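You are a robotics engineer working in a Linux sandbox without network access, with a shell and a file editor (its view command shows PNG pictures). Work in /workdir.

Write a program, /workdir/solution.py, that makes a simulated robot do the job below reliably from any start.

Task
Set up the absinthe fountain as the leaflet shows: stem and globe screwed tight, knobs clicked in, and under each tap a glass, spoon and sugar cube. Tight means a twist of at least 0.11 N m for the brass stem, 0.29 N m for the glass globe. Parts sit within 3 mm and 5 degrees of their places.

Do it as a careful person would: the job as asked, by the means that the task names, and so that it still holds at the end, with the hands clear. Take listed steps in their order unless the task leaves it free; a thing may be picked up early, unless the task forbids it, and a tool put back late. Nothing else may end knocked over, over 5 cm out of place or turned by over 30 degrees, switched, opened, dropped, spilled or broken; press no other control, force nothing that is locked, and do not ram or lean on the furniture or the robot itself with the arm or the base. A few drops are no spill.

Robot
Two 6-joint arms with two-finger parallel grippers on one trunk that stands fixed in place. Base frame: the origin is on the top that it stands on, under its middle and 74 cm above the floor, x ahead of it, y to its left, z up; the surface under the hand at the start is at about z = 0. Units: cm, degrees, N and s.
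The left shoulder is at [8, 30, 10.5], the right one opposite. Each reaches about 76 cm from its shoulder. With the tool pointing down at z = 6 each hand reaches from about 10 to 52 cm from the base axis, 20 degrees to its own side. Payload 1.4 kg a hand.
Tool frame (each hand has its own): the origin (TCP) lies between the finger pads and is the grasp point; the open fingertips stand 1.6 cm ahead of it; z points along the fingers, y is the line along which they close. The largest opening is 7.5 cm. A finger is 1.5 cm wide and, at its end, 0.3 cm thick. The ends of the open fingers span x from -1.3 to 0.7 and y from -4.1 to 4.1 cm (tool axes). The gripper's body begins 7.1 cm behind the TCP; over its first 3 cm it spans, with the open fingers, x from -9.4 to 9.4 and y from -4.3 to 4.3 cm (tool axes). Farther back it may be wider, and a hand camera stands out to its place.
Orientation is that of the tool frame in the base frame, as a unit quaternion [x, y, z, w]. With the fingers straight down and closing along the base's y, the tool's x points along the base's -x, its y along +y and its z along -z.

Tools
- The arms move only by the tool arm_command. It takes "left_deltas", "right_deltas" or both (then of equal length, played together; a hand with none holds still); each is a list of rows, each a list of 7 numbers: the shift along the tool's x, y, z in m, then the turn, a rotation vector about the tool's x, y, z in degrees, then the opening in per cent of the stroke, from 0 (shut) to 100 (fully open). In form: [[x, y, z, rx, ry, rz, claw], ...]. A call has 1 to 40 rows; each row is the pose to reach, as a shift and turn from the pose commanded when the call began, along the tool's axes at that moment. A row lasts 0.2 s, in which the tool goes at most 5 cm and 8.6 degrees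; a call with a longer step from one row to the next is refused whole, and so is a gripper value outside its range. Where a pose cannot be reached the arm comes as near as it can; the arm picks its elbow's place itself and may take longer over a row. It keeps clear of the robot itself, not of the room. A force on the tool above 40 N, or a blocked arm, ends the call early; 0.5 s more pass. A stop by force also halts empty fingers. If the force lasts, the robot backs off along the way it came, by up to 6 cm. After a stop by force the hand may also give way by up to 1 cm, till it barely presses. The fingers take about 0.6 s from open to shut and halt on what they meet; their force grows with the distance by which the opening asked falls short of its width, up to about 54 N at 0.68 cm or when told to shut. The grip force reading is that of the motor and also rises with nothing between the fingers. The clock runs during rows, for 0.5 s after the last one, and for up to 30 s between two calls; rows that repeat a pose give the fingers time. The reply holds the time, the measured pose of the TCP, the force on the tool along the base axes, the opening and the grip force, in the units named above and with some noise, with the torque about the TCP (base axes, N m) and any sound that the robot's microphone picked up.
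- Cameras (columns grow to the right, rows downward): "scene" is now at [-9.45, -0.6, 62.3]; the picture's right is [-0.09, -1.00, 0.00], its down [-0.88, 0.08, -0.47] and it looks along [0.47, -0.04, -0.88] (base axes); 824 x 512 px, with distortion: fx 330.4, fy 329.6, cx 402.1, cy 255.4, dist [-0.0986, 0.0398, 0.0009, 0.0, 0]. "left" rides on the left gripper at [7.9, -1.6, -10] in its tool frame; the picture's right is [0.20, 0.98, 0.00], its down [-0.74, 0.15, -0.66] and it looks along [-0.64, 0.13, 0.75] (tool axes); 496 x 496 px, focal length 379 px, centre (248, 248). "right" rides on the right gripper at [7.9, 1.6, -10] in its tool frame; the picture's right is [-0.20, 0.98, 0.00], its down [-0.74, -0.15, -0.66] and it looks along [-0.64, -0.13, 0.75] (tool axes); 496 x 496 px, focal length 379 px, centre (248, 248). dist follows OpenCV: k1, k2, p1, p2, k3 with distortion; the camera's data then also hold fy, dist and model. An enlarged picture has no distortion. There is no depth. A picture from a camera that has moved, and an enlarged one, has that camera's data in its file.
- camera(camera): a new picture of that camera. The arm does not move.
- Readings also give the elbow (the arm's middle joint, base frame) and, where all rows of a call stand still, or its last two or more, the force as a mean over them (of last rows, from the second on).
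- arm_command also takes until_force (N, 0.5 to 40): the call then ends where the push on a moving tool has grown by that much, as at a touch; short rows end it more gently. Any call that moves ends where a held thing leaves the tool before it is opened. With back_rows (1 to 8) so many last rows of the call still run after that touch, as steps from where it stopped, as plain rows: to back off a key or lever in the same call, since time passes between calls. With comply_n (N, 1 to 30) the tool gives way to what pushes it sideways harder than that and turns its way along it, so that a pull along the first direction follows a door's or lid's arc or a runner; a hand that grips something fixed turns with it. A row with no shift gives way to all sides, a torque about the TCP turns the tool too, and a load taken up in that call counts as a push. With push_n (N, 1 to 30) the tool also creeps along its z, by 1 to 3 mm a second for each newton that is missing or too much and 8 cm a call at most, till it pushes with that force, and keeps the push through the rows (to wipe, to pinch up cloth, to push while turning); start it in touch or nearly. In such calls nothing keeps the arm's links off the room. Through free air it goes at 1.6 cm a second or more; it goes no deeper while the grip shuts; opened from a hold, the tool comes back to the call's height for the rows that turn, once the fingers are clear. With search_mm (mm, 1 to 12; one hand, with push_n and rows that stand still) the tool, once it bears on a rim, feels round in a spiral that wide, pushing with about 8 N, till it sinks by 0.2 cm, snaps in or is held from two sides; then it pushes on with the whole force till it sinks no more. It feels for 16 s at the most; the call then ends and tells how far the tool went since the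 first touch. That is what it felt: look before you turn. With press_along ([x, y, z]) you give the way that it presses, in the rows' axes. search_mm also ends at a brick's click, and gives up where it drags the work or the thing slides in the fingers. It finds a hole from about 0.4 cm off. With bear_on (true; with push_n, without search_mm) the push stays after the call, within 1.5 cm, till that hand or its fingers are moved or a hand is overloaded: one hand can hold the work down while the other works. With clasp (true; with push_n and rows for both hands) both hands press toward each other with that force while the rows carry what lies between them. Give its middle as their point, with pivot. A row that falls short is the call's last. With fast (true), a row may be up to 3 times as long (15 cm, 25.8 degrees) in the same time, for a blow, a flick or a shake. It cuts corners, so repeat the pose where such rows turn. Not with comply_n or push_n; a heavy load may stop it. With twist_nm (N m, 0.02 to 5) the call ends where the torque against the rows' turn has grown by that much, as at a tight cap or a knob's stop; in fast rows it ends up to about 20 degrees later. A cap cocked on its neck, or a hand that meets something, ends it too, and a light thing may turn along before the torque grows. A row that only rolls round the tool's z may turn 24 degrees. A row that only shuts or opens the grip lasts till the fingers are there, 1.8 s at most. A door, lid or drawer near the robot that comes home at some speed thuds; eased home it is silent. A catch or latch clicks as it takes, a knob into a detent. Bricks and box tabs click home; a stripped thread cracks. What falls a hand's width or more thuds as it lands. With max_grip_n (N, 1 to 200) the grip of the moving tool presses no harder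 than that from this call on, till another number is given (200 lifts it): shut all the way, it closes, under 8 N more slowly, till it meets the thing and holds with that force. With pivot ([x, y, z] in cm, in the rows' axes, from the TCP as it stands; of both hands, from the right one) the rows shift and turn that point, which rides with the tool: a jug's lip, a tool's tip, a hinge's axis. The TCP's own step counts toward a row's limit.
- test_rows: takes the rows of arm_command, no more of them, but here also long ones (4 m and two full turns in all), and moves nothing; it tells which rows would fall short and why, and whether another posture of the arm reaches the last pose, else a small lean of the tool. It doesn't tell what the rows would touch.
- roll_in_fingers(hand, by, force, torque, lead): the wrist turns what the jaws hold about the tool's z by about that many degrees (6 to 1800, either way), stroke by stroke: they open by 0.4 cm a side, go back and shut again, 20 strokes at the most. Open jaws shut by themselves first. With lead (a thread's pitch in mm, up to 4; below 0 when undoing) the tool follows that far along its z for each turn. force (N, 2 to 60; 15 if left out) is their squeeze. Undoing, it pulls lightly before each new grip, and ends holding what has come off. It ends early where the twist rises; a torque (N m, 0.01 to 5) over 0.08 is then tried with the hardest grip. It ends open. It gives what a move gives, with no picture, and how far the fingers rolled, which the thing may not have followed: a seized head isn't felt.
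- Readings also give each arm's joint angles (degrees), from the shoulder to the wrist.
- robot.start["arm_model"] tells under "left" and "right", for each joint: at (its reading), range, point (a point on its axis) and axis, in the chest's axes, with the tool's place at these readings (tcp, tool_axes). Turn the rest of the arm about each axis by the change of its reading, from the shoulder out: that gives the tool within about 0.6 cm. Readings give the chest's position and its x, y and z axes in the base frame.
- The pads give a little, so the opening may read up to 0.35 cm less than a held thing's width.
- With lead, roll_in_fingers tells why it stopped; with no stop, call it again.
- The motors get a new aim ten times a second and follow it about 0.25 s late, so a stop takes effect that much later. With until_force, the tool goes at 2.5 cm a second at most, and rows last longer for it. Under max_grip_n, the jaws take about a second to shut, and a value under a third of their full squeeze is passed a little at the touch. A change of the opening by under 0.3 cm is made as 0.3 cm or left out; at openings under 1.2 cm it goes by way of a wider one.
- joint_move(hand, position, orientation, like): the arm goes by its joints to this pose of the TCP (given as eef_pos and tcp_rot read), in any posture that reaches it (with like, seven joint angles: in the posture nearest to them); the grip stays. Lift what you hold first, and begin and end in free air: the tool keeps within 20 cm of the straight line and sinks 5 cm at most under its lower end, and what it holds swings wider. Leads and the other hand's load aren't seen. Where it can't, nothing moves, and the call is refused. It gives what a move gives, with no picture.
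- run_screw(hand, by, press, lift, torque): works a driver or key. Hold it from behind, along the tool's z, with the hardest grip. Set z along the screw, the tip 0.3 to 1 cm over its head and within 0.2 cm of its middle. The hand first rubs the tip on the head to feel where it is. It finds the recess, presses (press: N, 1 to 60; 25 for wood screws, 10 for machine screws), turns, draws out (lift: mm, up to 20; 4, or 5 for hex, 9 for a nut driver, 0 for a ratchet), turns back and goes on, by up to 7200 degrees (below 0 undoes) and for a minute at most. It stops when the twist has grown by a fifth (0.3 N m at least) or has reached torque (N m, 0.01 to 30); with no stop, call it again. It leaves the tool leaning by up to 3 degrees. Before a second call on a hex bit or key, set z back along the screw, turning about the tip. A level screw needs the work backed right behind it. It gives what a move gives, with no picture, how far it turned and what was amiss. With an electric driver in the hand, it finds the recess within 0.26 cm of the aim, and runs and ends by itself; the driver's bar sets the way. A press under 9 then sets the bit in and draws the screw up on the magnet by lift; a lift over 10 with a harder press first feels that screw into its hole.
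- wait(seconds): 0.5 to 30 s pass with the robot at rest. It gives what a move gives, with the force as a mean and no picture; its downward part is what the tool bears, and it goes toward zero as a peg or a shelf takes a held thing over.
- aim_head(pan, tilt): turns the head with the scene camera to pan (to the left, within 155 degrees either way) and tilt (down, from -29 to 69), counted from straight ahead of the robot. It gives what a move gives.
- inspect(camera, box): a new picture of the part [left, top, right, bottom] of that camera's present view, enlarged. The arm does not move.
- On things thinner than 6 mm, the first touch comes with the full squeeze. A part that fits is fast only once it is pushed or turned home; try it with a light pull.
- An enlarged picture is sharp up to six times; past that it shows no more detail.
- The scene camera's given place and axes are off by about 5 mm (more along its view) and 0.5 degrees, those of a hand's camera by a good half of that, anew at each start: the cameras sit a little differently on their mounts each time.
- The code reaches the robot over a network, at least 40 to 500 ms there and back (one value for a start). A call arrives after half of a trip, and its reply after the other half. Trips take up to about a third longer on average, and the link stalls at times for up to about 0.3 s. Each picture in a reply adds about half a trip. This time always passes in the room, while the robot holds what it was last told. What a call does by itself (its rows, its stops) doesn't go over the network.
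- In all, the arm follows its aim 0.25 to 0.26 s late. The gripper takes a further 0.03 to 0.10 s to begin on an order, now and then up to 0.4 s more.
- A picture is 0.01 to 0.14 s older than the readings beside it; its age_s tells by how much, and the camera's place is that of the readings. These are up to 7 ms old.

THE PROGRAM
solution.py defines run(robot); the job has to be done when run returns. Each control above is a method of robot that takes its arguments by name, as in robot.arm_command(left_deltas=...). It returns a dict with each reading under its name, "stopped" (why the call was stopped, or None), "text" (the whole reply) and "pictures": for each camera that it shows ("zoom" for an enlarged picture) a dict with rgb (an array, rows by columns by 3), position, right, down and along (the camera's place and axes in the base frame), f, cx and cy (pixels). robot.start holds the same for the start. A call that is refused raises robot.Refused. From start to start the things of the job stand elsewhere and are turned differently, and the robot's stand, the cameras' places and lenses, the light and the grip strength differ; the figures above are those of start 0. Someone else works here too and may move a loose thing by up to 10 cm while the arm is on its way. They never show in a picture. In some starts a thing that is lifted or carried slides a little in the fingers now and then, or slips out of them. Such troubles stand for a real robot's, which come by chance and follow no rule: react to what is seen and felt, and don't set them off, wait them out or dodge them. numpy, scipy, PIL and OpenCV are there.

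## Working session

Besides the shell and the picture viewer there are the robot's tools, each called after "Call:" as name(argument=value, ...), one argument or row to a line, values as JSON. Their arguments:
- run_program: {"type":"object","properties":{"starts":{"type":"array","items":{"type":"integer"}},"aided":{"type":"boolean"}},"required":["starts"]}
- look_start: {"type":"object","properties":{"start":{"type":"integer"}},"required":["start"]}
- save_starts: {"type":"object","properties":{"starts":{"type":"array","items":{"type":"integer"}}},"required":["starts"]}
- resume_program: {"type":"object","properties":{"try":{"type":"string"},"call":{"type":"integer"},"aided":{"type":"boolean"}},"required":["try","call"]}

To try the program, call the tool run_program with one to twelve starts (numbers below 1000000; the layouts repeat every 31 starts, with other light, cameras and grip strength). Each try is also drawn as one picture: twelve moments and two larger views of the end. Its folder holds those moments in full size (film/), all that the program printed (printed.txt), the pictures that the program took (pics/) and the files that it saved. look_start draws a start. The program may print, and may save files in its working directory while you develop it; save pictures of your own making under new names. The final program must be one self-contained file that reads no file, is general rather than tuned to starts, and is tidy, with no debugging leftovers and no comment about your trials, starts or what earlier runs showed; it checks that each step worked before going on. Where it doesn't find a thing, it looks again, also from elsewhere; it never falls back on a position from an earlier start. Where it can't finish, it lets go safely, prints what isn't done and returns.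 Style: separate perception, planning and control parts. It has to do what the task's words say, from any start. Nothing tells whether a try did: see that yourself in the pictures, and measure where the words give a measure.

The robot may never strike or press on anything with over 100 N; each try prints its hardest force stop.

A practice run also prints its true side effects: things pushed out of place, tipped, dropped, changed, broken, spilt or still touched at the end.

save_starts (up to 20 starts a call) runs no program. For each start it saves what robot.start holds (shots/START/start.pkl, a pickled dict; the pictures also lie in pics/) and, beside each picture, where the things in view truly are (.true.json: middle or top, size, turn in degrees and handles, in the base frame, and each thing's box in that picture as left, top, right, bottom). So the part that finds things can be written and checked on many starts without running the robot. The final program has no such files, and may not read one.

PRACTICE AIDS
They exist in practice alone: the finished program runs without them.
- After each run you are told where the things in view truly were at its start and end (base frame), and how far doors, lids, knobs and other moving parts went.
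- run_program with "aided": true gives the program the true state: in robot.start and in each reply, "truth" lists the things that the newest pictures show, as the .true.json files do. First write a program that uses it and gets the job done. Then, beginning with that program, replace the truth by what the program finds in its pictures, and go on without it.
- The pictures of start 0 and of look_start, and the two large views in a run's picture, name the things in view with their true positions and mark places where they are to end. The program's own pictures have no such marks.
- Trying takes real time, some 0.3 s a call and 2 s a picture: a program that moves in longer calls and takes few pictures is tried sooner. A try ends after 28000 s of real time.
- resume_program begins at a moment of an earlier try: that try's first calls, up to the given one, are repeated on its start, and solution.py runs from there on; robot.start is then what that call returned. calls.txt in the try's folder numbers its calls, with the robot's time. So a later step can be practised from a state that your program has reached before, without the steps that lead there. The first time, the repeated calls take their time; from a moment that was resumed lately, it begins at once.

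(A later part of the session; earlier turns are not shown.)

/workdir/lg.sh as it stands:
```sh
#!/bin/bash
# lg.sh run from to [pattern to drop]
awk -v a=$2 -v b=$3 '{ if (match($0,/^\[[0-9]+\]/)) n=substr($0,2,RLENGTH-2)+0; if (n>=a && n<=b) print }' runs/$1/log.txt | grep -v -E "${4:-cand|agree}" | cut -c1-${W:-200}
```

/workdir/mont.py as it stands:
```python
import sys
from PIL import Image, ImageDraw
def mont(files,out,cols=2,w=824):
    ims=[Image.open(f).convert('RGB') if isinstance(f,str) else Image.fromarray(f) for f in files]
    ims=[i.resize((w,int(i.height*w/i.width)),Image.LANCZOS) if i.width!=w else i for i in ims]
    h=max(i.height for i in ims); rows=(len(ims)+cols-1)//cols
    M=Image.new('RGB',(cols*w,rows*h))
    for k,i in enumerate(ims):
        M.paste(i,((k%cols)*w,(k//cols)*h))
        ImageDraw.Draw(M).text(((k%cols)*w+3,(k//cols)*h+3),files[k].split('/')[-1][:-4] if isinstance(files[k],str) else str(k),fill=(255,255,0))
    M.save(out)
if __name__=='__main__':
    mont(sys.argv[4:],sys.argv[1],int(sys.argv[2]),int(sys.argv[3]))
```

```bash
cd /workdir; W=220 ./lg.sh 047_start6 302 490 "agree|revise" | cut -c1-220 | head -150; ls runs/047_start6/pics | sed -n 1,400p | tr '\n' ' ' | cut -c1-1500
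```

```text
[302]    fit 0.1s cube 0.00/0.00 mv 0.00,0.0; tool [-0.  0. -0. -0. -0. -0.]
[302]   ^ at fill>insert>bring>take>reach
[302] SETBACK the cube is not where it was
[302] == PLACE cube cpu 60
[302] look again ['cube']
[304]    cand cube 0.00 [35.7 33.7  0.8]
[305]    cand cube 0.00 [55.  34.6  0.8]
[305]    cand cube 0.37 [33.8 25.4  2.9]
[305]    cand cube 0.14 [33.6 21.   2.9]
[305] rise left 
[306] park left
[307] rise right 
[307] park right
[309]    cand cube 0.00 [35.7 33.7  0.8]
[309]    cand cube 0.36 [33.8 25.9  2.9]
[310]    cand cube 0.00 [55.  42.4  0.8]
[310]    cand cube 0.38 [33.7 21.5  2.9]
[312]    cand cube 0.53 [32.5  4.2  2.9]
[312]    cand cube 0.38 [56.  88.8  0.8]
[313]    cand cube 0.00 [35.7 33.6  0.8]
[314]    cand cube 0.00 [40.2  7.5  0.8]
[318]    cand cube 0.43 [33.9 26.6  2.9]
[319]    cand cube 0.47 [32.4  5.   2.9]
[319]    cand cube 0.35 [54.8 23.3  0.8]
[320]    cand cube 0.40 [25.3 28.6  2.9]
[324]    cand cube 0.60 [32.8  4.3  2.9]
[324]    cand cube 0.57 [34.5  3.9  0.8]
[325]    cand cube 0.00 [36.2 26.4  0.8]
[325]    cand cube 0.00 [41.1  6.6  0.8]
[325] park right
[328]    cand cube 0.00 [50.9 26.9  0.8]
[329]    cand cube 0.37 [32.5 30.5  2.9]
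[330]    cand cube 0.00 [35.6 29.2  2.9]
[330]    cand cube 0.26 [24.1 17.4  2.9]
[330] park right
[333]    cand cube 0.31 [34.  17.9  2.9]
[334]    cand cube 0.54 [24.9 14.3  2.9]
[334]    cand cube 0.53 [24.9 14.3  2.9]
[334]    cand cube 0.31 [34.9 32.   2.9]
[334] park right
[337] park right
[339] park right
[342]    cand cube 0.46 [61.5 93.1  0.8]
[343]    cand cube 0.42 [66.1 85.9  0.8]
[343]    cand cube 0.40 [65.2 96.2  0.8]
[343]    cand cube 0.33 [66.8 96.7  0.8]
[343] park right
[343] park right
[345]    cand cube 0.32 [ 29.  103.3   0.8]
[345]    cand cube 0.24 [22.1 99.7  0.8]
[345]    cand cube 0.34 [29.1 99.9  0.8]
[345]    cand cube 0.38 [30.5 81.6  0.8]
[345] park right
[348]    cand cube 0.00 [67.8 49.9  0.8]
[348]    cand cube 0.28 [54.8 22.2  0.8]
[348]    cand cube 0.00 [43.  37.2  1.2]
[349]    cand cube 0.43 [54.5 42.   0.8]
[349] park right
[352]    cand cube 0.00 [55.2 12.5  0.8]
[353]    cand cube 0.58 [54.8 27.1  0.8]
[354]    cand cube 0.53 [54.8  9.   0.8]
[354]    cand cube 0.28 [54.9  4.   0.8]
[354] park right
[357]    cand cube 0.11 [15.7 82.6  0.8]
[358]    cand cube 0.11 [22.6 82.6  0.8]
[358]    cand cube 0.39 [11.6 82.9  0.8]
[358]    cand cube 0.19 [ 32.2 102.2   0.8]
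[358] park right
[361]    cand cube 0.58 [65.4 85.1  0.8]
[362]    cand cube 0.48 [53.4 85.2  0.8]
[362]    cand cube 0.52 [66.5 85.2  0.8]
[363]    cand cube 0.00 [50.7 53.   0.8]
[363] park right
[365]    cand cube 0.38 [52.1 85.8  0.8]
[366]    cand cube 0.00 [48.7 58.9  0.8]
[366]    cand cube 0.29 [51.9 88.9  0.8]
[366]    cand cube 0.37 [32.3 79.5  0.8]
[366] park right
[369]    cand cube 0.00 [55.2 42.2  0.8]
[370]    cand cube 0.00 [59.3 43.1  0.8]
[371]    cand cube 0.00 [47.6 72.4  0.8]
[372]    cand cube 0.00 [44.9 62.   0.8]
[372] park right
[374]    cand cube 0.00 [41.9 58.4  0.8]
[374] still missing ['cube']
[374] park right
[374] take cube[43.1 37.3  1.2] left tilt 12 at [-0.  -0.3  2.4]
[374] reach cube[43.1 37.3  1.2] left tilt 12 at [-0.  -0.3  2.4] 
[379]    fit 0.3s cube 0.87/0.63 mv 0.05,0.2; tool [-0.11  0.06 -0.03 -0.06  0.11 -0.07]
[383]    width 1.55
[387]    fit 0.2s cube 0.82/0.59 mv 0.14,2.5; tool [ 0.07 -0.05 -0.06  0.01  0.06  0.1 ]
[387] carry left goal[30.1 27.5 12.4]
[388] line_up left goal[30.1 27.5 12.4] 0.70 
[390]    fit 0.6s base 0.68/0.79 mv 0.01,0.1; stem 0.77/0.72 mv 0.02,0.2; spoon 0.67/0.68 mv 0.01,0.1; cube 0.63/0.66 mv 0.09,0.4; tool [ 0.03  0.06 -0.06  0.14 -0.27 -0.02]
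[395]    fit 0.6s base 0.64/0.79 mv 0.01,0.0; stem 0.79/0.66 mv 0.01,0.0; spoon 0.66/0.69 mv 0.01,0.0; cube 0.67/0.78 mv 0.05,0.3; tool [ 0.04  0.02 -0.03  0.26 -0.17  0.07]
[402]    fit 0.6s base 0.64/0.79 mv 0.00,0.0; stem 0.79/0.70 mv 0.01,0.0; spoon 0.64/0.70 mv 0.01,0.0; cube 0.66/0.78 mv 0.12,0.4; tool [ 0.02  0.07 -0.05  0.09 -0.12  0.11]
[409]    fit 0.8s base 0.63/0.79 mv 0.01,0.0; stem 0.80/0.66 mv 0.01,0.0; spoon 0.65/0.69 mv 0.01,0.0; cube 0.71/0.79 mv 0.06,0.3; tool [ 0.02  0.05 -0.02  0.16 -0.11  0.08]
[409] lower left goal[30.1 27.5 12.4] 0.10
[414] let_go left
[418]    fit 1.3s base 0.80/0.81 mv 0.02,0.1; stem 0.70/0.74 mv 0.04,0.1; glass 0.72/0.00 mv 0.03,0.0; glass 0.62/0.68 mv 0.03,0.1; spoon 0.80/0.00 mv 0.04,0.1; spoon 0.67/0.71 mv 0.02,0.0; cube 0.44/0.71 mv 0.02,0.4; to
[418]
        REVIEW
        stem [ 0.03 -0.01 -0.  ]0.3 TRUE [0.   0.   0.05]t0
        glass [-0.   -0.17  0.  ]0.2 TRUE [ 0.09 -0.18 -0.05]t0
        glass [-0.09 -0.01 -0.01]0.2 TRUE [-0.08  0.08 -0.05]t0
        spoon [0.01 0.02 0.02]0.2 TRUE [0.04 0.09 0.03]0.0t0
        spoon [ 0.01 -0.02  0.01]0.4 TRUE [-0.01  0.05  0.03]0.0t0
        cube [ 0.03 -0.02  0.01]0.6 TRUE [-0.09  0.18  0.03]-1.0t0
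[418] == PLACE cube cpu 81
[418] look again ['cube']
[420]    cand cube 0.57 [32.5  4.2  2.9]
[421]    cand cube 0.00 [35.7 33.6  0.8]
[422]    cand cube 0.00 [40.2  7.5  0.8]
[422]    cand cube 0.00 [39.8 10.2  0.8]
[426]    cand cube 0.41 [34.  26.7  2.9]
[427]    cand cube 0.43 [32.2  5.3  2.9]
[428]    cand cube 0.35 [25.4 28.8  2.9]
[428]    cand cube 0.34 [54.8 23.3  0.8]
[432]    cand cube 0.60 [32.8  4.3  2.9]
[433]    cand cube 0.00 [35.3 31.4  2.9]
[433]    cand cube 0.00 [37.1 32.7  0.8]
[433]    cand cube 0.60 [34.5  3.8  0.8]
[433] park right
[436]    cand cube 0.53 [41.1 36.3  1.2]
[437]    cand cube 0.49 [29.7 25.6  2.9]
[438]    cand cube 0.00 [35.2 13.4  0.8]
[439]    cand cube 0.38 [28.9  9.6  2.9]
[439] park right
[439] park right
[442]    cand cube 0.94 [43.6 33.1  1.2]
[443]    cand cube 0.47 [24.9 14.2  2.9]
[443]    cand cube 0.39 [34.  18.1  2.9]
[443]    cand cube 0.46 [25.2 16.9  2.9]
[443]    cand cube 0.29 [34.9 32.   2.9]
[443] still missing []
[443] park right
[443] take cube[43.6 33.1  1.2] left tilt 12 at [-0.  -0.3  2.4]
[443] reach cube[43.6 33.1  1.2] left tilt 12 at [-0.  -0.3  2.4] 
[448]    fit 0.1s cube 0.00/0.72 mv 0.35,0.4; tool [-0.01 -0.01  0.03  0.18  0.17 -0.04]
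[451]    width 1.55
[455]    fit 0.2s cube 0.00/0.65 mv 0.50,2.1; tool [ 0.  0. -0.  0. -0. -0.]
[455] carry left goal[28.9  7.9 12.4]
[456] line_up left goal[28.9  7.9 12.4] 0.70 
[458]    fit 0.7s base 0.78/0.79 mv 0.01,0.1; stem 0.73/0.71 mv 0.01,0.1; spoon 0.76/0.70 mv 0.07,0.2; cube 0.00/0.55 mv 0.14,1.9; tool [-0.05 -0.01  0.06 -0.19  0.   -0.16]
[465]    fit 0.6s base 0.78/0.80 mv 0.00,0.0; stem 0.75/0.70 mv 0.01,0.0; spoon 0.82/0.70 mv 0.01,0.0; cube 0.00/0.59 mv 0.16,0.7; tool [-0.05  0.    0.02 -0.12 -0.06 -0.1 ]
[472]    fit 0.6s base 0.73/0.81 mv 0.00,0.0; stem 0.74/0.70 mv 0.00,0.0; spoon 0.00/0.00 mv 0.01,0.0; cube 0.00/0.66 mv 0.39,2.3; tool [-0.22  0.04 -0.1  -0.05 -0.32 -0.21]
[473]   ^ at fill>insert>line_up>glide
[473] SETBACK the left hand did not get there
[473] rise left 3.00
[476]    fit 0.1s cube 0.00/0.52 mv 0.13,0.7; tool [ 0.  0.  0. -0. -0. -0.]
000_left.json 000_left.png 000_right.json 000_right.png 000_scene.json 000_scene.png 008_scene.json 008_scene.png 009_zoom.json 009_zoom.png 011_scene.json 011_scene.png 012_zoom.json 012_zoom.png 013_zoom.json 013_zoom.png 014_zoom.json 014_zoom.png 016_zoom.json 016_zoom.png 017_zoom.json 017_zoom.png 018_zoom.json 018_zoom.png 019_zoom.json 019_zoom.png 020_zoom.json 020_zoom.png 021_zoom.json 021_zoom.png 023_zoom.json 023_zoom.png 024_zoom.json 024_zoom.png 025_zoom.json 025_zoom.png 027_zoom.json 027_zoom.png 028_zoom.json 028_zoom.png 029_zoom.json 029_zoom.png 030_zoom.json 030_zoom.png 033_scene.json 033_scene.png 034_zoom.json 034_zoom.png 035_zoom.json 035_zoom.png 036_zoom.json 036_zoom.png 039_scene.json 039_scene.png 040_zoom.json 040_zoom.png 041_zoom.json 041_zoom.png 042_zoom.json 042_zoom.png 043_zoom.json 043_zoom.png 044_zoom.json 044_zoom.png 047_right.json 047_right.png 049_right.json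 049_right.png 052_right.json 052_right.png 054_right.json 054_right.png 057_right.json 057_right.png 061_scene.json 061_scene.png 062_zoom.json 062_zoom.png 063_right.json 063_right.png 072_zoom.json 072_zoom.png 073_right.json 073_right.png 077_scene.json 077_scene.png 078_zoom.json 078_zoom.png 079_right.json 079_right.png 086_zoom.json 086_zoom.png 087_right.json 087_right.png 093_zoom.json 093_zoom.png 094_right.json 094_right.png 104_zoom.json 104_zoom.png 105_right.json 105_right.png 202_zoom.json 202_zoom.png 203_right.json 203_right.png 206_zoom.json 206_zoom.png 20
```

View /workdir/runs/047_start6/fits/0302.jpg

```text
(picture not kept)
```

```bash
cd /workdir; ./py -c "
from dev import *
mont(['runs/047_start6/fits/%04d.jpg'%n for n in (448,455,458,465,472,476)],'/tmp/m.jpg',2,1000)" 2>&1 | tail -3; cat py; cat dev.py | head -40
```

```text
#!/bin/bash
PYTHONPATH=$PYTHONPATH:/workdir:/workdir/exp exec python "$@"
"""development helpers: load the sources into one namespace"""
import glob, pickle, time, os, sys
import numpy as np
np.set_printoptions(precision=2,suppress=True,linewidth=200)
for _f in sorted(glob.glob('/workdir/src/[0-9]*.py')):
    exec(compile(open(_f).read(),_f,'exec'),globals())
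from PIL import Image
from mont import mont
KIND={'marble base':'base','brass stem':'stem','brass crossarm':'crossarm','green tap knob':'knob','absinthe glass':'glass','glass globe':'globe','brass lid':'lid','slotted spoon':'spoon','sugar cube':'cube'}
def draw(view,things,others=(),scale=1,color=None):
    im=cv2.resize(view.rgb,None,fx=scale,fy=scale,interpolation=cv2.INTER_CUBIC)
    for th in things:
        t=Trace(view,th,list(others)+list(things),400)
        if not len(t): continue
        for p,r in zip(view.project(t.points())[0]*scale-.5,t.rim):
            cv2.circle(im,(int(p[0]*16),int(p[1]*16)),12,color or ((0,255,255) if r else (255,0,255)),-1,cv2.LINE_AA,4)
    return im
def true_pose(t):
    k=KIND[t['name']]; c=np.array(t['centre'],float)
    if k in('stem','knob'): return None
    T=shift(c[0],c[1],c[2]-t['size'][2]/2 if t['foot_top_z'][0]>.2 else 0)@rot_z(t['yaw'])
    return T@shift(0,2.38,0) if k=='spoon' else T
import types; _m=types.ModuleType('sol'); sys.modules['sol']=_m
for _n,_v in list(globals().items()):
    if isinstance(_v,type): setattr(_m,_v.__name__,_v)
def crash(run,name='crash'): return pickle.load(open(f'/workdir/runs/{run}/{name}.pkl','rb'))[1]
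def ck(run,name): return pickle.load(open(f'/workdir/runs/{run}/ck/{name}.pkl','rb'))[1]
```

View /tmp/m.jpg

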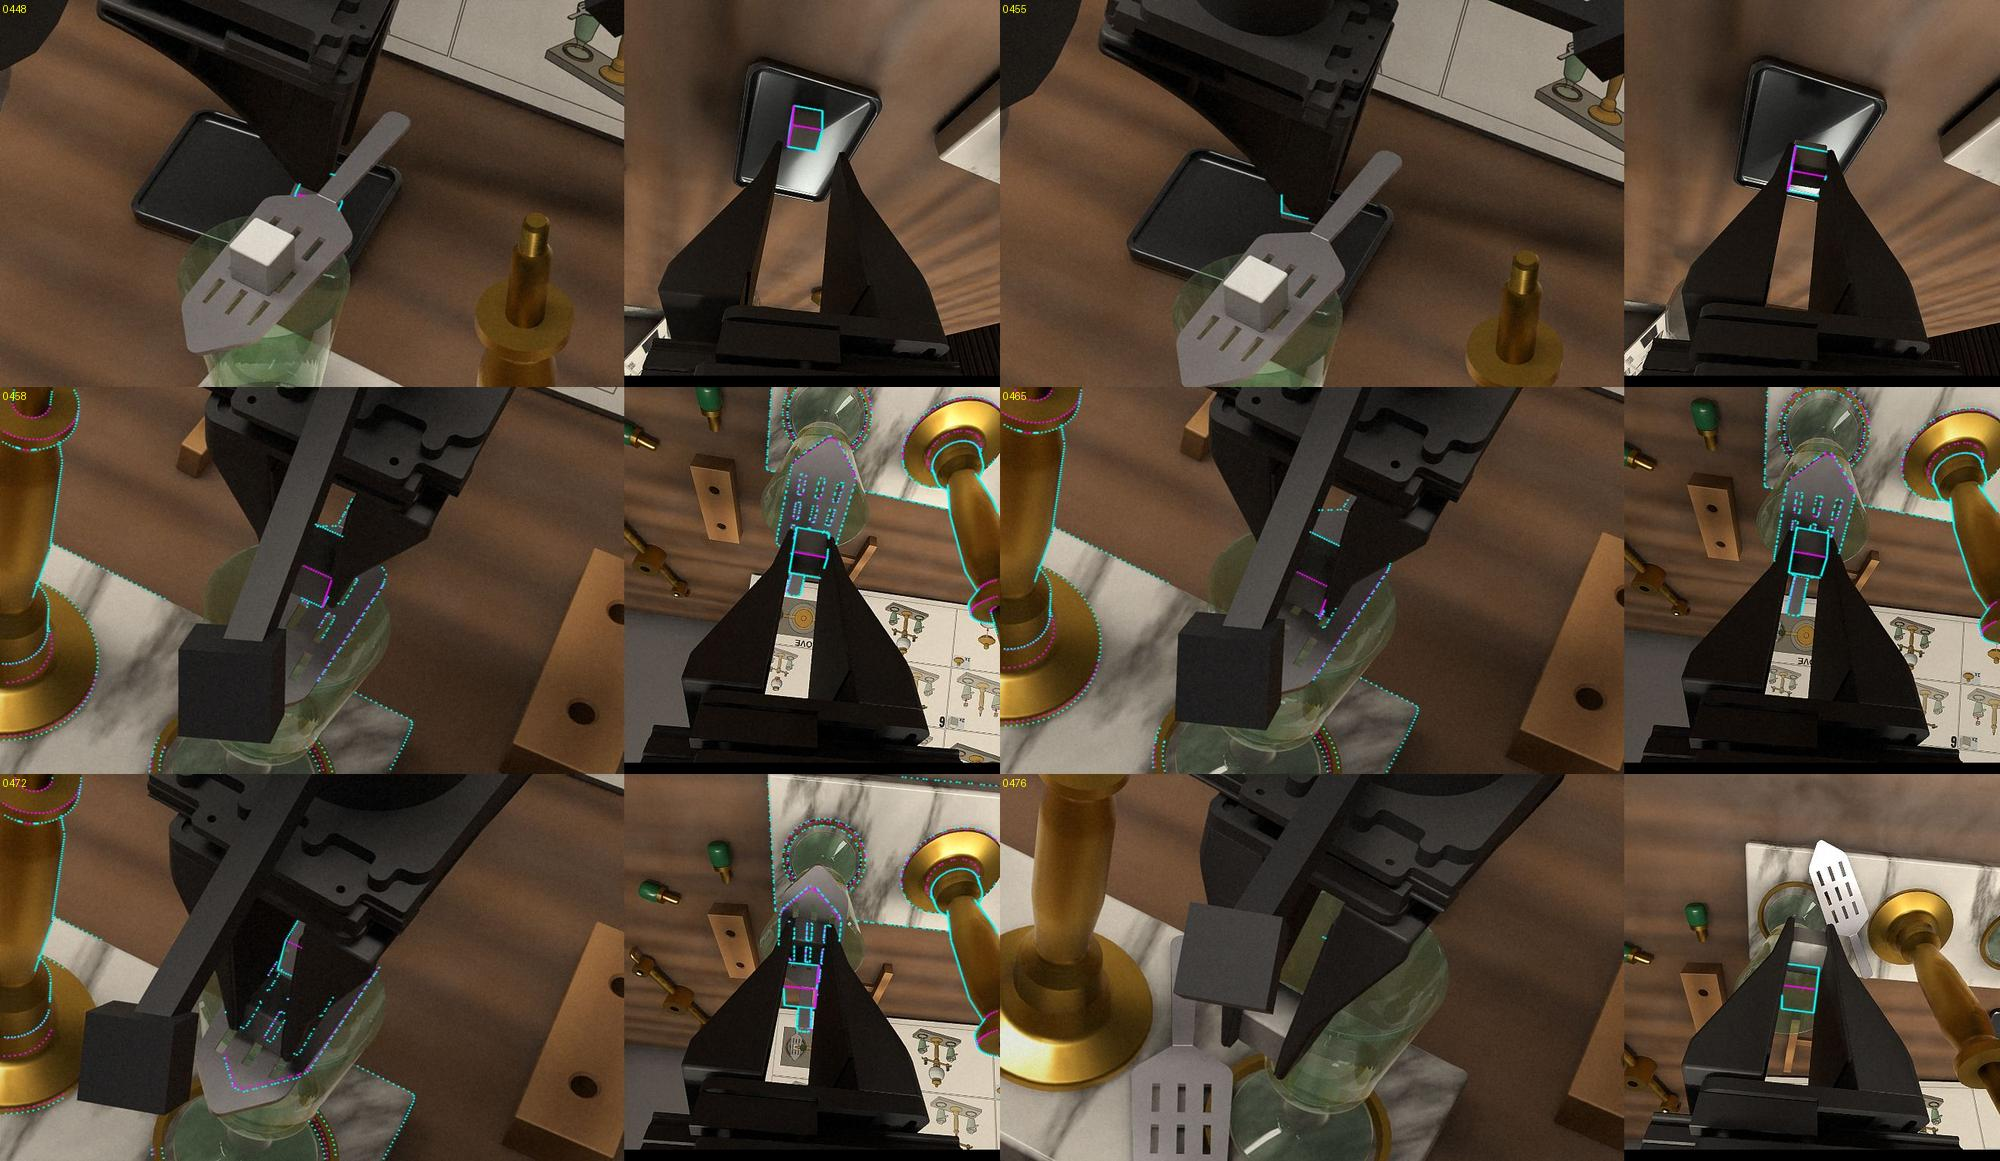

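```bash
cd /workdir; W=220 ./lg.sh 047_start6 443 480 "cand" | cut -c1-220 | head -90
```

```text
[443] still missing []
[443] park right
[443] take cube[43.6 33.1  1.2] left tilt 12 at [-0.  -0.3  2.4]
[443] reach cube[43.6 33.1  1.2] left tilt 12 at [-0.  -0.3  2.4] 
[448]    fit 0.1s cube 0.00/0.72 mv 0.35,0.4; tool [-0.01 -0.01  0.03  0.18  0.17 -0.04]
[451]    width 1.55
[455]    fit 0.2s cube 0.00/0.65 mv 0.50,2.1; tool [ 0.  0. -0.  0. -0. -0.]
[455]       agree cube 0.59 seen 0.80
[455]       agree cube 0.68 seen 0.77
[455]     revise cube 0.68 seen 0.77 MOVED 0.05,1.7 est-true [0.01 0.02 0.4 ] w 1.55
[455] carry left goal[28.9  7.9 12.4]
[456] line_up left goal[28.9  7.9 12.4] 0.70 
[458]    fit 0.7s base 0.78/0.79 mv 0.01,0.1; stem 0.73/0.71 mv 0.01,0.1; spoon 0.76/0.70 mv 0.07,0.2; cube 0.00/0.55 mv 0.14,1.9; tool [-0.05 -0.01  0.06 -0.19  0.   -0.16]
[458]       agree base 0.54 seen 0.48
[458]       agree cube 0.35 seen 1.22
[458]       agree cube 0.86 seen 0.66
[458]       agree cube 0.74 seen 0.84
[458]     revise cube 0.35 seen 1.22  est-true [-0.06  0.05  0.25] w 1.55
[465]    fit 0.6s base 0.78/0.80 mv 0.00,0.0; stem 0.75/0.70 mv 0.01,0.0; spoon 0.82/0.70 mv 0.01,0.0; cube 0.00/0.59 mv 0.16,0.7; tool [-0.05  0.    0.02 -0.12 -0.06 -0.1 ]
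[465]       agree base 0.67 seen 0.54
[465]       agree cube 0.50 seen 0.99
[465]       agree cube 0.68 seen 0.59
[465]       agree cube 0.71 seen 0.87
[465]     revise cube 0.71 seen 0.87 MOVED 2.28,8.0 est-true [ 1.92 -0.04  1.37] w 1.55
[472]    fit 0.6s base 0.73/0.81 mv 0.00,0.0; stem 0.74/0.70 mv 0.00,0.0; spoon 0.00/0.00 mv 0.01,0.0; cube 0.00/0.66 mv 0.39,2.3; tool [-0.22  0.04 -0.1  -0.05 -0.32 -0.21]
[472]       agree base 0.77 seen 0.54
[472]       agree cube 0.57 seen 0.89
[472]       agree cube 0.75 seen 0.79
[472]     revise cube 0.75 seen 0.79 MOVED 0.44,7.8 est-true [ 1.71 -0.13  1.59] w 1.57
[473]   ^ at fill>insert>line_up>glide
[473] SETBACK the left hand did not get there
[473] rise left 3.00
[476]    fit 0.1s cube 0.00/0.52 mv 0.13,0.7; tool [ 0.  0.  0. -0. -0. -0.]
[476]       agree cube 0.50 seen 0.79
[476]       agree cube 0.72 seen 0.74
[476]     revise cube 0.72 seen 0.74 MOVED 1.08,2.2 est-true [ 1.62 -0.19  1.77] w 1.57
[476] == PLACE cube cpu 92
[476]   ^ at fill>insert>bring
[476] SETBACK no way was found to bring the cube to its place
[476] rise left 3.00
[479]    fit 0.1s cube 0.00/0.73 mv 0.11,0.3; tool [ 0.  0.  0.  0.  0. -0.]
[479]       agree cube 0.74 seen 0.73
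[479]       agree cube 0.76 seen 0.75
[479]     revise cube 0.74 seen 0.73  est-true [ 1.45 -0.17  1.8 ] w 1.57
[479] == PLACE cube cpu 96
[479]   ^ at fill>insert>bring
[479] SETBACK no way was found to bring the cube to its place
[479] rise left 3.00
```

```bash
cd /workdir; cat runs/047_start10/printed.txt | head -60;  grep -n -E "cube" runs/047_start10/log.txt | grep -v -E "cand|agree" | cut -c1-240 | head -120
```

```text
stem@200 glass@233 glass@264 [305] examine spoon
[311]   -> False [0.21 1.16] [0.17 0.11 0.03]1.0t0
Setback: the spoon is not quite in its place
[311]   ^ at fill
spoon@339 spoon@367 [432] examine cube
[438]   -> False [0.12 5.86] [-0.05 -0.14  0.03]-5.0t0
Setback: the cube is not quite in its place
[438]   ^ at fill
cube@463 [496] examine cube
[502]   -> False [0.07 4.5 ] [0.07 0.05 0.03]-5.0t0
[502] examine cube
[509]   -> False [0.04 5.31] [-0.07 -0.05  0.03]-5.0t0
Setback: the cube is not quite in its place
[509]   ^ at fill
[535] examine cube
[541]   -> False [0.33 3.03] [ 0.06 -0.05  0.03]-5.0t0
[541] examine cube
[548]   -> False [0.04 5.34] [-0.07 -0.05  0.03]-5.0t0
Setback: the cube is not quite in its place
[548]   ^ at fill
[580] examine cube
[587]   -> False [0.04 5.27] [-0.07 -0.05  0.03]-5.0t0
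cube@587 cube@608 Setback: the right arm was stopped in row 5 (right hand): the held thing left the tool; the commanded pose is now the measured one
[619]   ^ at fill>insert>bring>take>glide>follow>rows
[621] look again ['crossarm']
[623] still missing []
[664] examine cube
[671]   -> False [0.35 1.77] [ 0.06 -0.05  0.03]-4.0t0
crossarm@671 Setback: the cube cannot be reached
[671]   ^ at fill>adjust>hold_on
Setback: the cube cannot be reached
[671]   ^ at fill>adjust>hold_on
Setback: the cube cannot be reached
[671]   ^ at fill>adjust>hold_on
Setback: the cube cannot be reached
[671]   ^ at fill>adjust>hold_on
Setback: the cube cannot be reached
[671]   ^ at fill>adjust>hold_on
Setback: the cube cannot be reached
[671]   ^ at fill>adjust>hold_on
[750] examine cube
[756]   -> False [0.32 1.77] [ 0.06 -0.05  0.03]-4.0t0
knob@756 [815] examine cube
[822]   -> False [0.34 1.85] [ 0.06 -0.05  0.03]-4.0t0
[822] examine crossarm
[822]   -> False [0.05 1.81] [-0.1   0.01 -0.05]2.0t0
knob@822 [846] examine cube
[853]   -> False [0.36 2.05] [ 0.06 -0.05  0.03]-4.0t0
crossarm@853 globe@978 lid@1003 Not done: cube

END calls 1005 real 1254s cpu 211s sim None
457:[367] == PLACE cube cpu 83
459:[368] take cube[47.6 10.8  1.2] left tilt 12 at [0.  0.3 2.4]
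460:[368] reach cube[47.6 10.8  1.2] left tilt 12 at [0.  0.3 2.4] 
461:[371]    fit 0.2s cube 0.88/0.86 mv 0.11,0.4; tool [-0.14  0.2   0.19 -0.27  0.1   0.05]
463:[382]    fit 0.2s cube 0.85/0.77 mv 0.17,1.4; tool [-0.12  0.09 -0.07 -0.08 -0.15 -0.01]
466:[382]     revise cube 0.80 seen 1.19  est-true [-0.04 -0.11  0.16] w 1.57
469:[385]    fit 0.6s base 0.77/0.84 mv 0.00,0.1; stem 0.66/0.78 mv 0.01,0.1; spoon 0.69/0.55 mv 0.03,0.1; cube 0.57/0.78 mv 0.20,0.7; tool [ 0.01  0.17 -0.07  0.06  0.13 -0.19]
473:[385]     revise cube 0.69 seen 1.11  est-true [-0.02 -0.12  0.04] w 1.57
474:[392]    fit 0.6s base 0.77/0.85 mv 0.00,0.0; stem 0.66/0.75 mv 0.01,0.0; spoon 0.68/0.56 mv 0.01,0.0; cube 0.64/0.65 mv 0.12,1.2; tool [-0.07  0.02 -0.04  0.01  0.15 -0.02]
478:[392]     revise cube 0.75 seen 1.22 MOVED 0.08,4.9 est-true [ 0.11 -0.15 -0.03] w 1.57
479:[399]    fit 0.7s base 0.77/0.83 mv 0.00,0.0; stem 0.66/0.62 mv 0.01,0.0; spoon 0.69/0.56 mv 0.00,0.0; cube 0.61/0.84 mv 0.16,0.3; tool [ 0.04 -0.04 -0.07 -0.13  0.04 -0.1 ]
483:[399]     revise cube 0.78 seen 1.27  est-true [ 0.04 -0.05  0.03] w 1.57
484:[403]    fit 0.7s base 0.77/0.83 mv 0.00,0.0; stem 0.66/0.71 mv 0.01,0.0; spoon 0.66/0.53 mv 0.01,0.0; cube 0.58/0.81 mv 0.17,0.8; tool [-0.03  0.04 -0.01 -0.03  0.06 -0.07]
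488:[403]     revise cube 0.71 seen 1.29  est-true [ 0.11 -0.24 -0.12] w 1.57
489:[410]    fit 0.8s base 0.78/0.84 mv 0.00,0.0; stem 0.66/0.65 mv 0.01,0.0; spoon 0.68/0.56 mv 0.00,0.0; cube 0.63/0.84 mv 0.20,0.4; tool [ 0.08  0.02 -0.08 -0.12  0.05 -0.2 ]
493:[410]     revise cube 0.78 seen 1.28  est-true [ 0.07 -0.02  0.01] w 1.57
494:[417]    fit 1.3s base 0.77/0.83 mv 0.00,0.0; stem 0.68/0.75 mv 0.00,0.0; spoon 0.68/0.56 mv 0.00,0.0; cube 0.64/0.85 mv 0.05,0.5; tool [-0.   -0.02 -0.02 -0.06  0.08 -0.04]
498:[417]     revise cube 0.76 seen 1.32  est-true [ 0.01 -0.13  0.01] w 1.57
499:[423]    fit 0.8s base 0.77/0.83 mv 0.00,0.0; stem 0.65/0.74 mv 0.00,0.0; spoon 0.68/0.52 mv 0.00,0.0; cube 0.68/0.83 mv 0.12,0.2; tool [ 0.01  0.01 -0.05 -0.16  0.04 -0.07]
503:[423]     revise cube 0.80 seen 1.28  est-true [ 0.01 -0.05  0.05] w 1.57
506:[432]    fit 1.7s base 0.79/0.84 mv 0.03,0.0; stem 0.66/0.78 mv 0.03,0.0; glass 0.70/0.59 mv 0.07,0.2; glass 0.67/0.51 mv 0.09,0.0; spoon 0.67/0.54 mv 0.08,0.1; spoon 0.78/0.57 mv 0.02,0.1; cube 0.58/0.74 mv 0.16,4.8; tool [-0.07 -0.04 
525:[432]     revise cube 0.69 seen 1.89 MOVED 0.02,0.1 est-true [-0.    0.03 -0.03]
526:[432] examine cube
527:[432] close_views cube[31.1 12.2 13.2] 
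531:[438]    fit 0.7s base 0.80/0.00 mv 0.00,0.0; stem 0.80/0.00 mv 0.01,0.0; glass 0.75/0.81 mv 0.01,0.1; glass 0.00/0.00 mv 0.00,0.0; spoon 0.68/0.67 mv 0.01,0.1; spoon 0.00/0.00 mv 0.00,0.0; cube 0.68/0.64 mv 0.05,1.1;
534:[438]     revise cube 0.67 seen 2.00 MOVED 0.01,0.0 est-true [ 0.06 -0.01 -0.  ]
543:        cube! [-0.07 -0.1   0.02]5.9 TRUE [-0.05 -0.14  0.03]-5.0t0
545:[438] SETBACK the cube is not quite in its place
546:[438] == PLACE cube cpu 98
548:[438] take cube[31.2 12.2 13.2] left tilt 12 at [-0.  -0.2  2.1] 0.60 
549:[438] reach cube[31.2 12.2 13.2] left tilt 12 at [-0.  -0.2  2.1] 
550:[441]    fit 0.7s base 0.76/0.84 mv 0.01,0.1; stem 0.66/0.62 mv 0.01,0.1; spoon 0.64/0.65 mv 0.03,0.1; cube 0.00/0.68 mv 0.08,3.1; tool [-0.1  -0.02  0.    0.01  0.02  0.06]
554:[448]    fit 0.1s cube 0.00/0.68 mv 0.15,3.4; tool [ 0.  0.  0. -0.  0. -0.]
557:[448]     revise cube 0.71 seen 0.88 MOVED 0.09,1.6 est-true [-0.14  0.07  0.08] w 1.57
560:[450]    fit 0.6s base 0.77/0.82 mv 0.00,0.0; stem 0.67/0.51 mv 0.01,0.0; spoon 0.70/0.67 mv 0.01,0.0; cube 0.00/0.70 mv 0.10,0.2; tool [-0.08  0.01  0.04 -0.02 -0.02  0.17]
564:[450]     revise cube 0.71 seen 0.88  est-true [-0.05  0.08  0.06] w 1.57
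565:[457]    fit 0.7s base 0.77/0.82 mv 0.00,0.0; stem 0.67/0.58 mv 0.00,0.0; spoon 0.71/0.65 mv 0.00,0.0; cube 0.43/0.67 mv 0.06,0.4; tool [-0.05  0.04  0.02  0.07  0.1   0.02]
569:[457]     revise cube 0.61 seen 1.23  est-true [-0.12  0.05  0.14] w 1.57
572:[463]    fit 1.3s base 0.79/0.83 mv 0.04,0.1; stem 0.66/0.61 mv 0.04,0.1; glass 0.70/0.66 mv 0.03,0.2; glass 0.68/0.00 mv 0.06,0.1; spoon 0.68/0.68 mv 0.04,0.1; spoon 0.78/0.00 mv 0.04,0.1; cube 0.46/0.49 mv 0.11,0.3; tool [-0.01  0.07 
592:[463]     revise cube 0.48 seen 1.55 MOVED 0.00,0.0 est-true [-0.12  0.12 -0.03]
600:        cube [-0.06 -0.07 -0.  ]0.2 TRUE [0.07 0.05 0.03]-5.0t0
601:[463] == PLACE cube cpu 104
603:[463] take cube[47.8  6.4  1.2] left tilt 24 at [0.  0.5 2.3]
604:[463] reach cube[47.8  6.4  1.2] left tilt 24 at [0.  0.5 2.3] 
605:[466]    fit 0.2s cube 0.86/0.87 mv 0.03,0.5; tool [-0.02 -0.02  0.16 -0.07  0.11  0.04]
607:[476]    fit 0.1s cube 0.00/0.83 mv 0.25,1.3; tool [-0.  0.  0.  0. -0. -0.]
610:[476]     revise cube 0.84 seen 0.89 MOVED 0.08,4.6 est-true [0.1  0.25 0.23] w 1.57
613:[479]    fit 0.6s base 0.75/0.86 mv 0.01,0.1; stem 0.69/0.78 mv 0.02,0.1; spoon 0.71/0.60 mv 0.04,0.2; cube 0.00/0.78 mv 0.30,1.0; tool [-0.07  0.14  0.15 -0.06  0.47 -0.4 ]
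617:[479]     revise cube 0.79 seen 1.22 MOVED 0.10,1.9 est-true [-0.01 -0.07 -0.1 ] w 1.57
618:[486]    fit 0.6s base 0.75/0.86 mv 0.00,0.0; stem 0.70/0.75 mv 0.00,0.0; spoon 0.70/0.60 mv 0.01,0.0; cube 0.00/0.78 mv 0.13,0.4; tool [-0.09 -0.07 -0.02 -0.1   0.09 -0.18]
622:[486]     revise cube 0.74 seen 1.20  est-true [-0.01 -0.02  0.  ] w 1.57
623:[490]    fit 0.7s base 0.75/0.86 mv 0.00,0.0; stem 0.70/0.76 mv 0.00,0.0; spoon 0.70/0.56 mv 0.00,0.0; cube 0.78/0.80 mv 0.13,0.3; tool [-0.09 -0.06  0.01 -0.07  0.07 -0.06]
627:[490]     revise cube 0.81 seen 1.21  est-true [-0.03 -0.03  0.01] w 1.57
630:[496]    fit 1.6s base 0.79/0.86 mv 0.03,0.1; stem 0.69/0.75 mv 0.02,0.1; glass 0.71/0.00 mv 0.02,0.1; glass 0.70/0.60 mv 0.04,0.0; spoon 0.70/0.00 mv 0.02,0.2; spoon 0.72/0.56 mv 0.04,0.0; cube 0.55/0.00 mv 0.08,4.1; cube 0.84/0.85 mv 
649:[496]     revise cube 0.57 seen 1.00 MOVED 0.01,0.0 est-true [-0.06  0.04 -0.03]
652:[496]     revise cube 0.84 seen 1.66 MOVED 0.01,0.0 est-true [-0.   -0.1  -0.02]
653:[496] examine cube
654:[496] close_views cube[31.2 12.1 13.2] 
656:[498]    fit 0.6s base 0.79 mv 0.01,0.1; stem 0.68 mv 0.02,0.1; glass 0.65 mv 0.02,0.0; glass 0.66 mv 0.02,0.1; spoon 0.65 mv 0.02,0.1; spoon 0.57 mv 0.02,0.1; cube 0.82 mv 0.02,0.1; tool [ 0.09  0.03 -0.1   0.17  0.16  0.1 ]
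657:[501]    fit 0.3s base 0.89 mv 0.00,0.1; stem 0.81 mv 0.01,0.1; glass 0.77 mv 0.01,0.5; glass 0.00 mv 0.02,0.1; spoon 0.60 mv 0.02,0.1; spoon 0.00 mv 0.02,0.1; cube 0.00 mv 0.02,0.1; tool [-0.01  0.22 -0.05  0.06  0.08  0.13]
658:[502]    fit 0.7s base 0.77/0.00 mv 0.00,0.0; stem 0.83/0.00 mv 0.00,0.1; glass 0.78/0.81 mv 0.01,0.0; glass 0.00/0.00 mv 0.00,0.0; spoon 0.69/0.67 mv 0.01,0.1; spoon 0.00/0.00 mv 0.01,0.0; cube 0.00/0.00 mv 0.01,0.0; cube 0.68/0.62 mv 
661:[502]     revise cube 0.66 seen 2.00 MOVED 0.01,0.0 est-true [ 0.01 -0.01 -0.01]
663:[502] examine cube
664:[502] close_views cube[32.9 -7.5 13.2] 
666:[505]    fit 0.6s base 0.83 mv 0.01,0.0; stem 0.71 mv 0.01,0.0; glass 0.59 mv 0.02,0.0; glass 0.76 mv 0.02,0.0; spoon 0.59 mv 0.02,0.0; spoon 0.64 mv 0.02,0.0; cube 0.61 mv 0.08,0.1; tool [ 0.09 -0.04 -0.03  0.05  0.05  0.16]
667:[508]    fit 0.3s base 0.83 mv 0.00,0.1; stem 0.84 mv 0.01,0.1; glass 0.00 mv 0.00,0.1; glass 0.75 mv 0.01,0.1; spoon 0.00 mv 0.01,0.1; spoon 0.70 mv 0.01,0.1; cube 0.00 mv 0.01,0.1; tool [-0.14 -0.13  0.07  0.22  0.14 -0.12]
668:[509]    fit 0.6s base 0.69/0.00 mv 0.00,0.1; stem 0.00/0.00 mv 0.00,0.1; glass 0.00/0.00 mv 0.01,0.1; glass 0.80/0.84 mv 0.00,0.1; spoon 0.00/0.00 mv 0.01,0.1; spoon 0.72/0.71 mv 0.01,0.0; cube 0.00/0.00 mv 0.01,0.1; cube 0.69/0.77 mv 
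671:[509]     revise cube 0.74 seen 2.00 MOVED 0.02,0.1 est-true [ 0.04 -0.12 -0.05]
680:        cube! [ 0.09 -0.03  0.01]4.4 TRUE [0.07 0.05 0.03]-5.0t0
681:        cube! [0.03 0.02 0.01]5.3 TRUE [-0.07 -0.05  0.03]-5.0t0
683:[509] SETBACK the cube is not quite in its place
684:[509] == PLACE cube cpu 114
686:[510] take cube[31.2 12.  13.2] left tilt 12 at [-0.  -0.2  2.1] 0.60 
687:[510] reach cube[31.2 12.  13.2] left tilt 12 at [-0.  -0.2  2.1] 
688:[513]    fit 0.6s base 0.77/0.84 mv 0.01,0.1; stem 0.65/0.61 mv 0.01,0.1; spoon 0.64/0.67 mv 0.02,0.1; cube 0.59/0.61 mv 0.08,0.3; tool [-0.12  0.05 -0.    0.1  -0.01 -0.11]
692:[520]    fit 0.1s cube 0.00/0.76 mv 0.17,1.0; tool [ 0.  0.  0.  0.  0. -0.]
695:[520]     revise cube 0.74 seen 0.86  est-true [-0.02  0.01 -0.05] w 1.57
698:[522]    fit 0.6s base 0.76/0.83 mv 0.00,0.0; stem 0.66/0.57 mv 0.00,0.0; spoon 0.70/0.67 mv 0.01,0.1; cube 0.00/0.63 mv 0.06,0.6; tool [-0.02 -0.01 -0.02  0.13 -0.03  0.24]
702:[522]     revise cube 0.68 seen 0.82 MOVED 0.08,3.6 est-true [ 0.07  0.08 -0.08] w 1.57
703:[526]    fit 0.6s base 0.78/0.82 mv 0.00,0.0; stem 0.67/0.56 mv 0.00,0.0; spoon 0.70/0.65 mv 0.01,0.0; cube 0.60/0.63 mv 0.08,0.4; tool [-0.03  0.07  0.02  0.1  -0.04  0.01]
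707:[526]     revise cube 0.64 seen 1.15  est-true [ 0.04  0.04 -0.02] w 1.57
710:[535]    fit 1.4s base 0.79/0.83 mv 0.03,0.1; stem 0.66/0.63 mv 0.03,0.0; glass 0.69/0.65 mv 0.03,0.2; glass 0.68/0.00 mv 0.05,0.0; spoon 0.66/0.68 mv 0.03,0.1; spoon 0.77/0.00 mv 0.04,0.1; cube 0.66/0.64 mv 0.18,4.3; cube 0.66/0.00 mv 
729:[535]     revise cube 0.69 seen 1.52 MOVED 0.01,0.0 est-true [-0.01 -0.05 -0.03]
732:[535]     revise cube 0.66 seen 1.00 MOVED 0.01,0.1 est-true [-0.01 -0.09 -0.02]
733:[535] examine cube
734:[535] close_views cube[31.2 12.  13.2] 
736:[537]    fit 0.6s base 0.80 mv 0.00,0.0; stem 0.67 mv 0.02,0.0; glass 0.62 mv 0.02,0.0; glass 0.67 mv 0.02,0.0; spoon 0.65 mv 0.00,0.1; spoon 0.56 mv 0.01,0.0; cube 0.78 mv 0.01,0.1; tool [ 0.05 -0.01 -0.05  0.07  0.13 -0.13]
737:[540]    fit 0.3s base 0.89 mv 0.00,0.1; stem 0.79 mv 0.01,0.1; glass 0.76 mv 0.00,0.3; glass 0.00 mv 0.01,0.1; spoon 0.61 mv 0.01,0.1; spoon 0.00 mv 0.02,0.1; cube 0.00 mv 0.02,0.1; tool [ 0.01  0.13 -0.06  0.15  0.14  0.1 ]
738:[541]    fit 0.7s base 0.77/0.00 mv 0.00,0.0; stem 0.80/0.00 mv 0.00,0.0; glass 0.78/0.81 mv 0.01,0.0; glass 0.00/0.00 mv 0.00,0.0; spoon 0.69/0.69 mv 0.01,0.1; spoon 0.00/0.00 mv 0.00,0.0; cube 0.00/0.00 mv 0.00,0.0; cube 0.65/0.60 mv 
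741:[541]     revise cube 0.71 seen 2.00 MOVED 0.31,1.3 est-true [ 0.32 -0.16 -0.03]
743:[541] examine cube
744:[541] close_views cube[32.9 -7.5 13.2] 
746:[544]    fit 0.5s base 0.82 mv 0.01,0.0; stem 0.73 mv 0.00,0.0; glass 0.61 mv 0.01,0.0; glass 0.78 mv 0.02,0.0; spoon 0.55 mv 0.01,0.0; spoon 0.65 mv 0.02,0.0; cube 0.62 mv 0.32,0.1; tool [ 0.04  0.01 -0.05  0.07  0.02  0.22]
747:[547]    fit 0.3s base 0.83 mv 0.00,0.1; stem 0.84 mv 0.00,0.1; glass 0.00 mv 0.00,0.1; glass 0.73 mv 0.01,0.1; spoon 0.00 mv 0.01,0.1; spoon 0.71 mv 0.01,0.1; cube 0.00 mv 0.01,0.1; tool [-0.14 -0.1   0.04  0.16  0.11 -0.12]
748:[548]    fit 0.6s base 0.70/0.00 mv 0.00,0.1; stem 0.00/0.00 mv 0.00,0.1; glass 0.00/0.00 mv 0.01,0.1; glass 0.82/0.85 mv 0.01,0.1; spoon 0.00/0.00 mv 0.02,0.1; spoon 0.72/0.71 mv 0.01,0.0; cube 0.00/0.00 mv 0.02,0.1; cube 0.68/0.76 mv 
751:[548]     revise cube 0.73 seen 2.00 MOVED 0.03,0.1 est-true [ 0.04 -0.12 -0.04]
760:        cube! [ 0.13 -0.06 -0.  ]3.1 TRUE [ 0.06 -0.05  0.03]-5.0t0
761:        cube! [0.04 0.01 0.02]5.3 TRUE [-0.07 -0.05  0.03]-5.0t0
763:[548] SETBACK the cube is not quite in its place
764:[548] == PLACE cube cpu 124
766:[549] take cube[31.2 12.  13.2] left tilt 12 at [-0.  -0.2  2.1] 0.60 
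767:[549] reach cube[31.2 12.  13.2] left tilt 12 at [-0.  -0.2  2.1] 
768:[552]    fit 0.6s base 0.76/0.83 mv 0.01,0.1; stem 0.67/0.67 mv 0.01,0.1; spoon 0.66/0.70 mv 0.02,0.1; cube 0.00/0.57 mv 0.07,0.3; tool [-0.13 -0.   -0.    0.18  0.13 -0.06]
772:[559]    fit 0.1s cube 0.00/0.65 mv 0.24,1.9; tool [ 0.  0.  0.  0. -0. -0.]
775:[559]     revise cube 0.71 seen 0.79 MOVED 0.15,2.7 est-true [ 0.2   0.14 -0.17] w 1.57
778:[561]    fit 0.6s base 0.76/0.82 mv 0.00,0.0; stem 0.67/0.55 mv 0.00,0.0; spoon 0.70/0.67 mv 0.00,0.0; cube 0.00/0.69 mv 0.10,0.2; tool [ 0.05 -0.08  0.02  0.07 -0.06  0.19]
782:[561]     revise cube 0.69 seen 0.74  est-true [ 0.16  0.05 -0.2 ] w 1.57
783:[567]    fit 0.6s base 0.77/0.83 mv 0.00,0.0; stem 0.66/0.58 mv 0.00,0.0; spoon 0.69/0.66 mv 0.00,0.0; cube 0.00/0.62 mv 0.04,0.4; tool [-0.   -0.01  0.02  0.08  0.04  0.05]
787:[567]     revise cube 0.67 seen 1.24 MOVED 0.28,1.0 est-true [-0.05  0.05  0.06] w 1.57
788:[574]    fit 0.6s base 0.75/0.82 mv 0.00,0.0; stem 0.67/0.56 mv 0.00,0.0; spoon 0.70/0.65 mv 0.00,0.0; cube 0.00/0.66 mv 0.08,0.2; tool [ 0.01 -0.05  0.03  0.07  0.01  0.12]
792:[574]     revise cube 0.67 seen 0.89  est-true [ 0.03  0.09 -0.02] w 1.57
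795:[580]    fit 1.5s base 0.79/0.83 mv 0.02,0.1; stem 0.66/0.62 mv 0.03,0.0; glass 0.69/0.66 mv 0.02,0.1; glass 0.67/0.00 mv 0.05,0.0; spoon 0.66/0.67 mv 0.04,0.1; spoon 0.76/0.00 mv 0.03,0.1; cube 0.40/0.58 mv 0.06,1.5; cube 0.67/0.00 mv 
815:[580]     revise cube 0.51 seen 1.51 MOVED 0.00,0.0 est-true [ 0.03  0.05 -0.03]
818:[580]     revise cube 0.68 seen 1.00 MOVED 0.01,0.0 est-true [-0.03 -0.09 -0.01]
819:[580] examine cube
820:[580] close_views cube[32.8 -7.5 13.2] 
822:[583]    fit 0.5s base 0.84 mv 0.00,0.1; stem 0.73 mv 0.01,0.1; glass 0.60 mv 0.01,0.1; glass 0.76 mv 0.02,0.1; spoon 0.53 mv 0.01,0.1; spoon 0.65 mv 0.01,0.1; cube 0.61 mv 0.02,0.5; tool [ 0.03  0.08 -0.04 -0.05  0.02  0.11]
823:[586]    fit 0.3s base 0.83 mv 0.00,0.1; stem 0.85 mv 0.00,0.1; glass 0.00 mv 0.00,0.1; glass 0.74 mv 0.01,0.1; spoon 0.00 mv 0.01,0.1; spoon 0.71 mv 0.02,0.1; cube 0.00 mv 0.01,0.1; tool [-0.1  -0.06  0.    0.11  0.07 -0.13]
824:[587]    fit 0.6s base 0.72/0.00 mv 0.01,0.1; stem 0.00/0.00 mv 0.00,0.1; glass 0.00/0.00 mv 0.02,0.1; glass 0.81/0.84 mv 0.02,0.1; spoon 0.00/0.00 mv 0.03,0.1; spoon 0.73/0.70 mv 0.02,0.1; cube 0.00/0.00 mv 0.03,0.1; cube 0.69/0.80 mv 
827:[587]     revise cube 0.76 seen 2.00 MOVED 0.03,0.1 est-true [ 0.04 -0.11 -0.03]
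```

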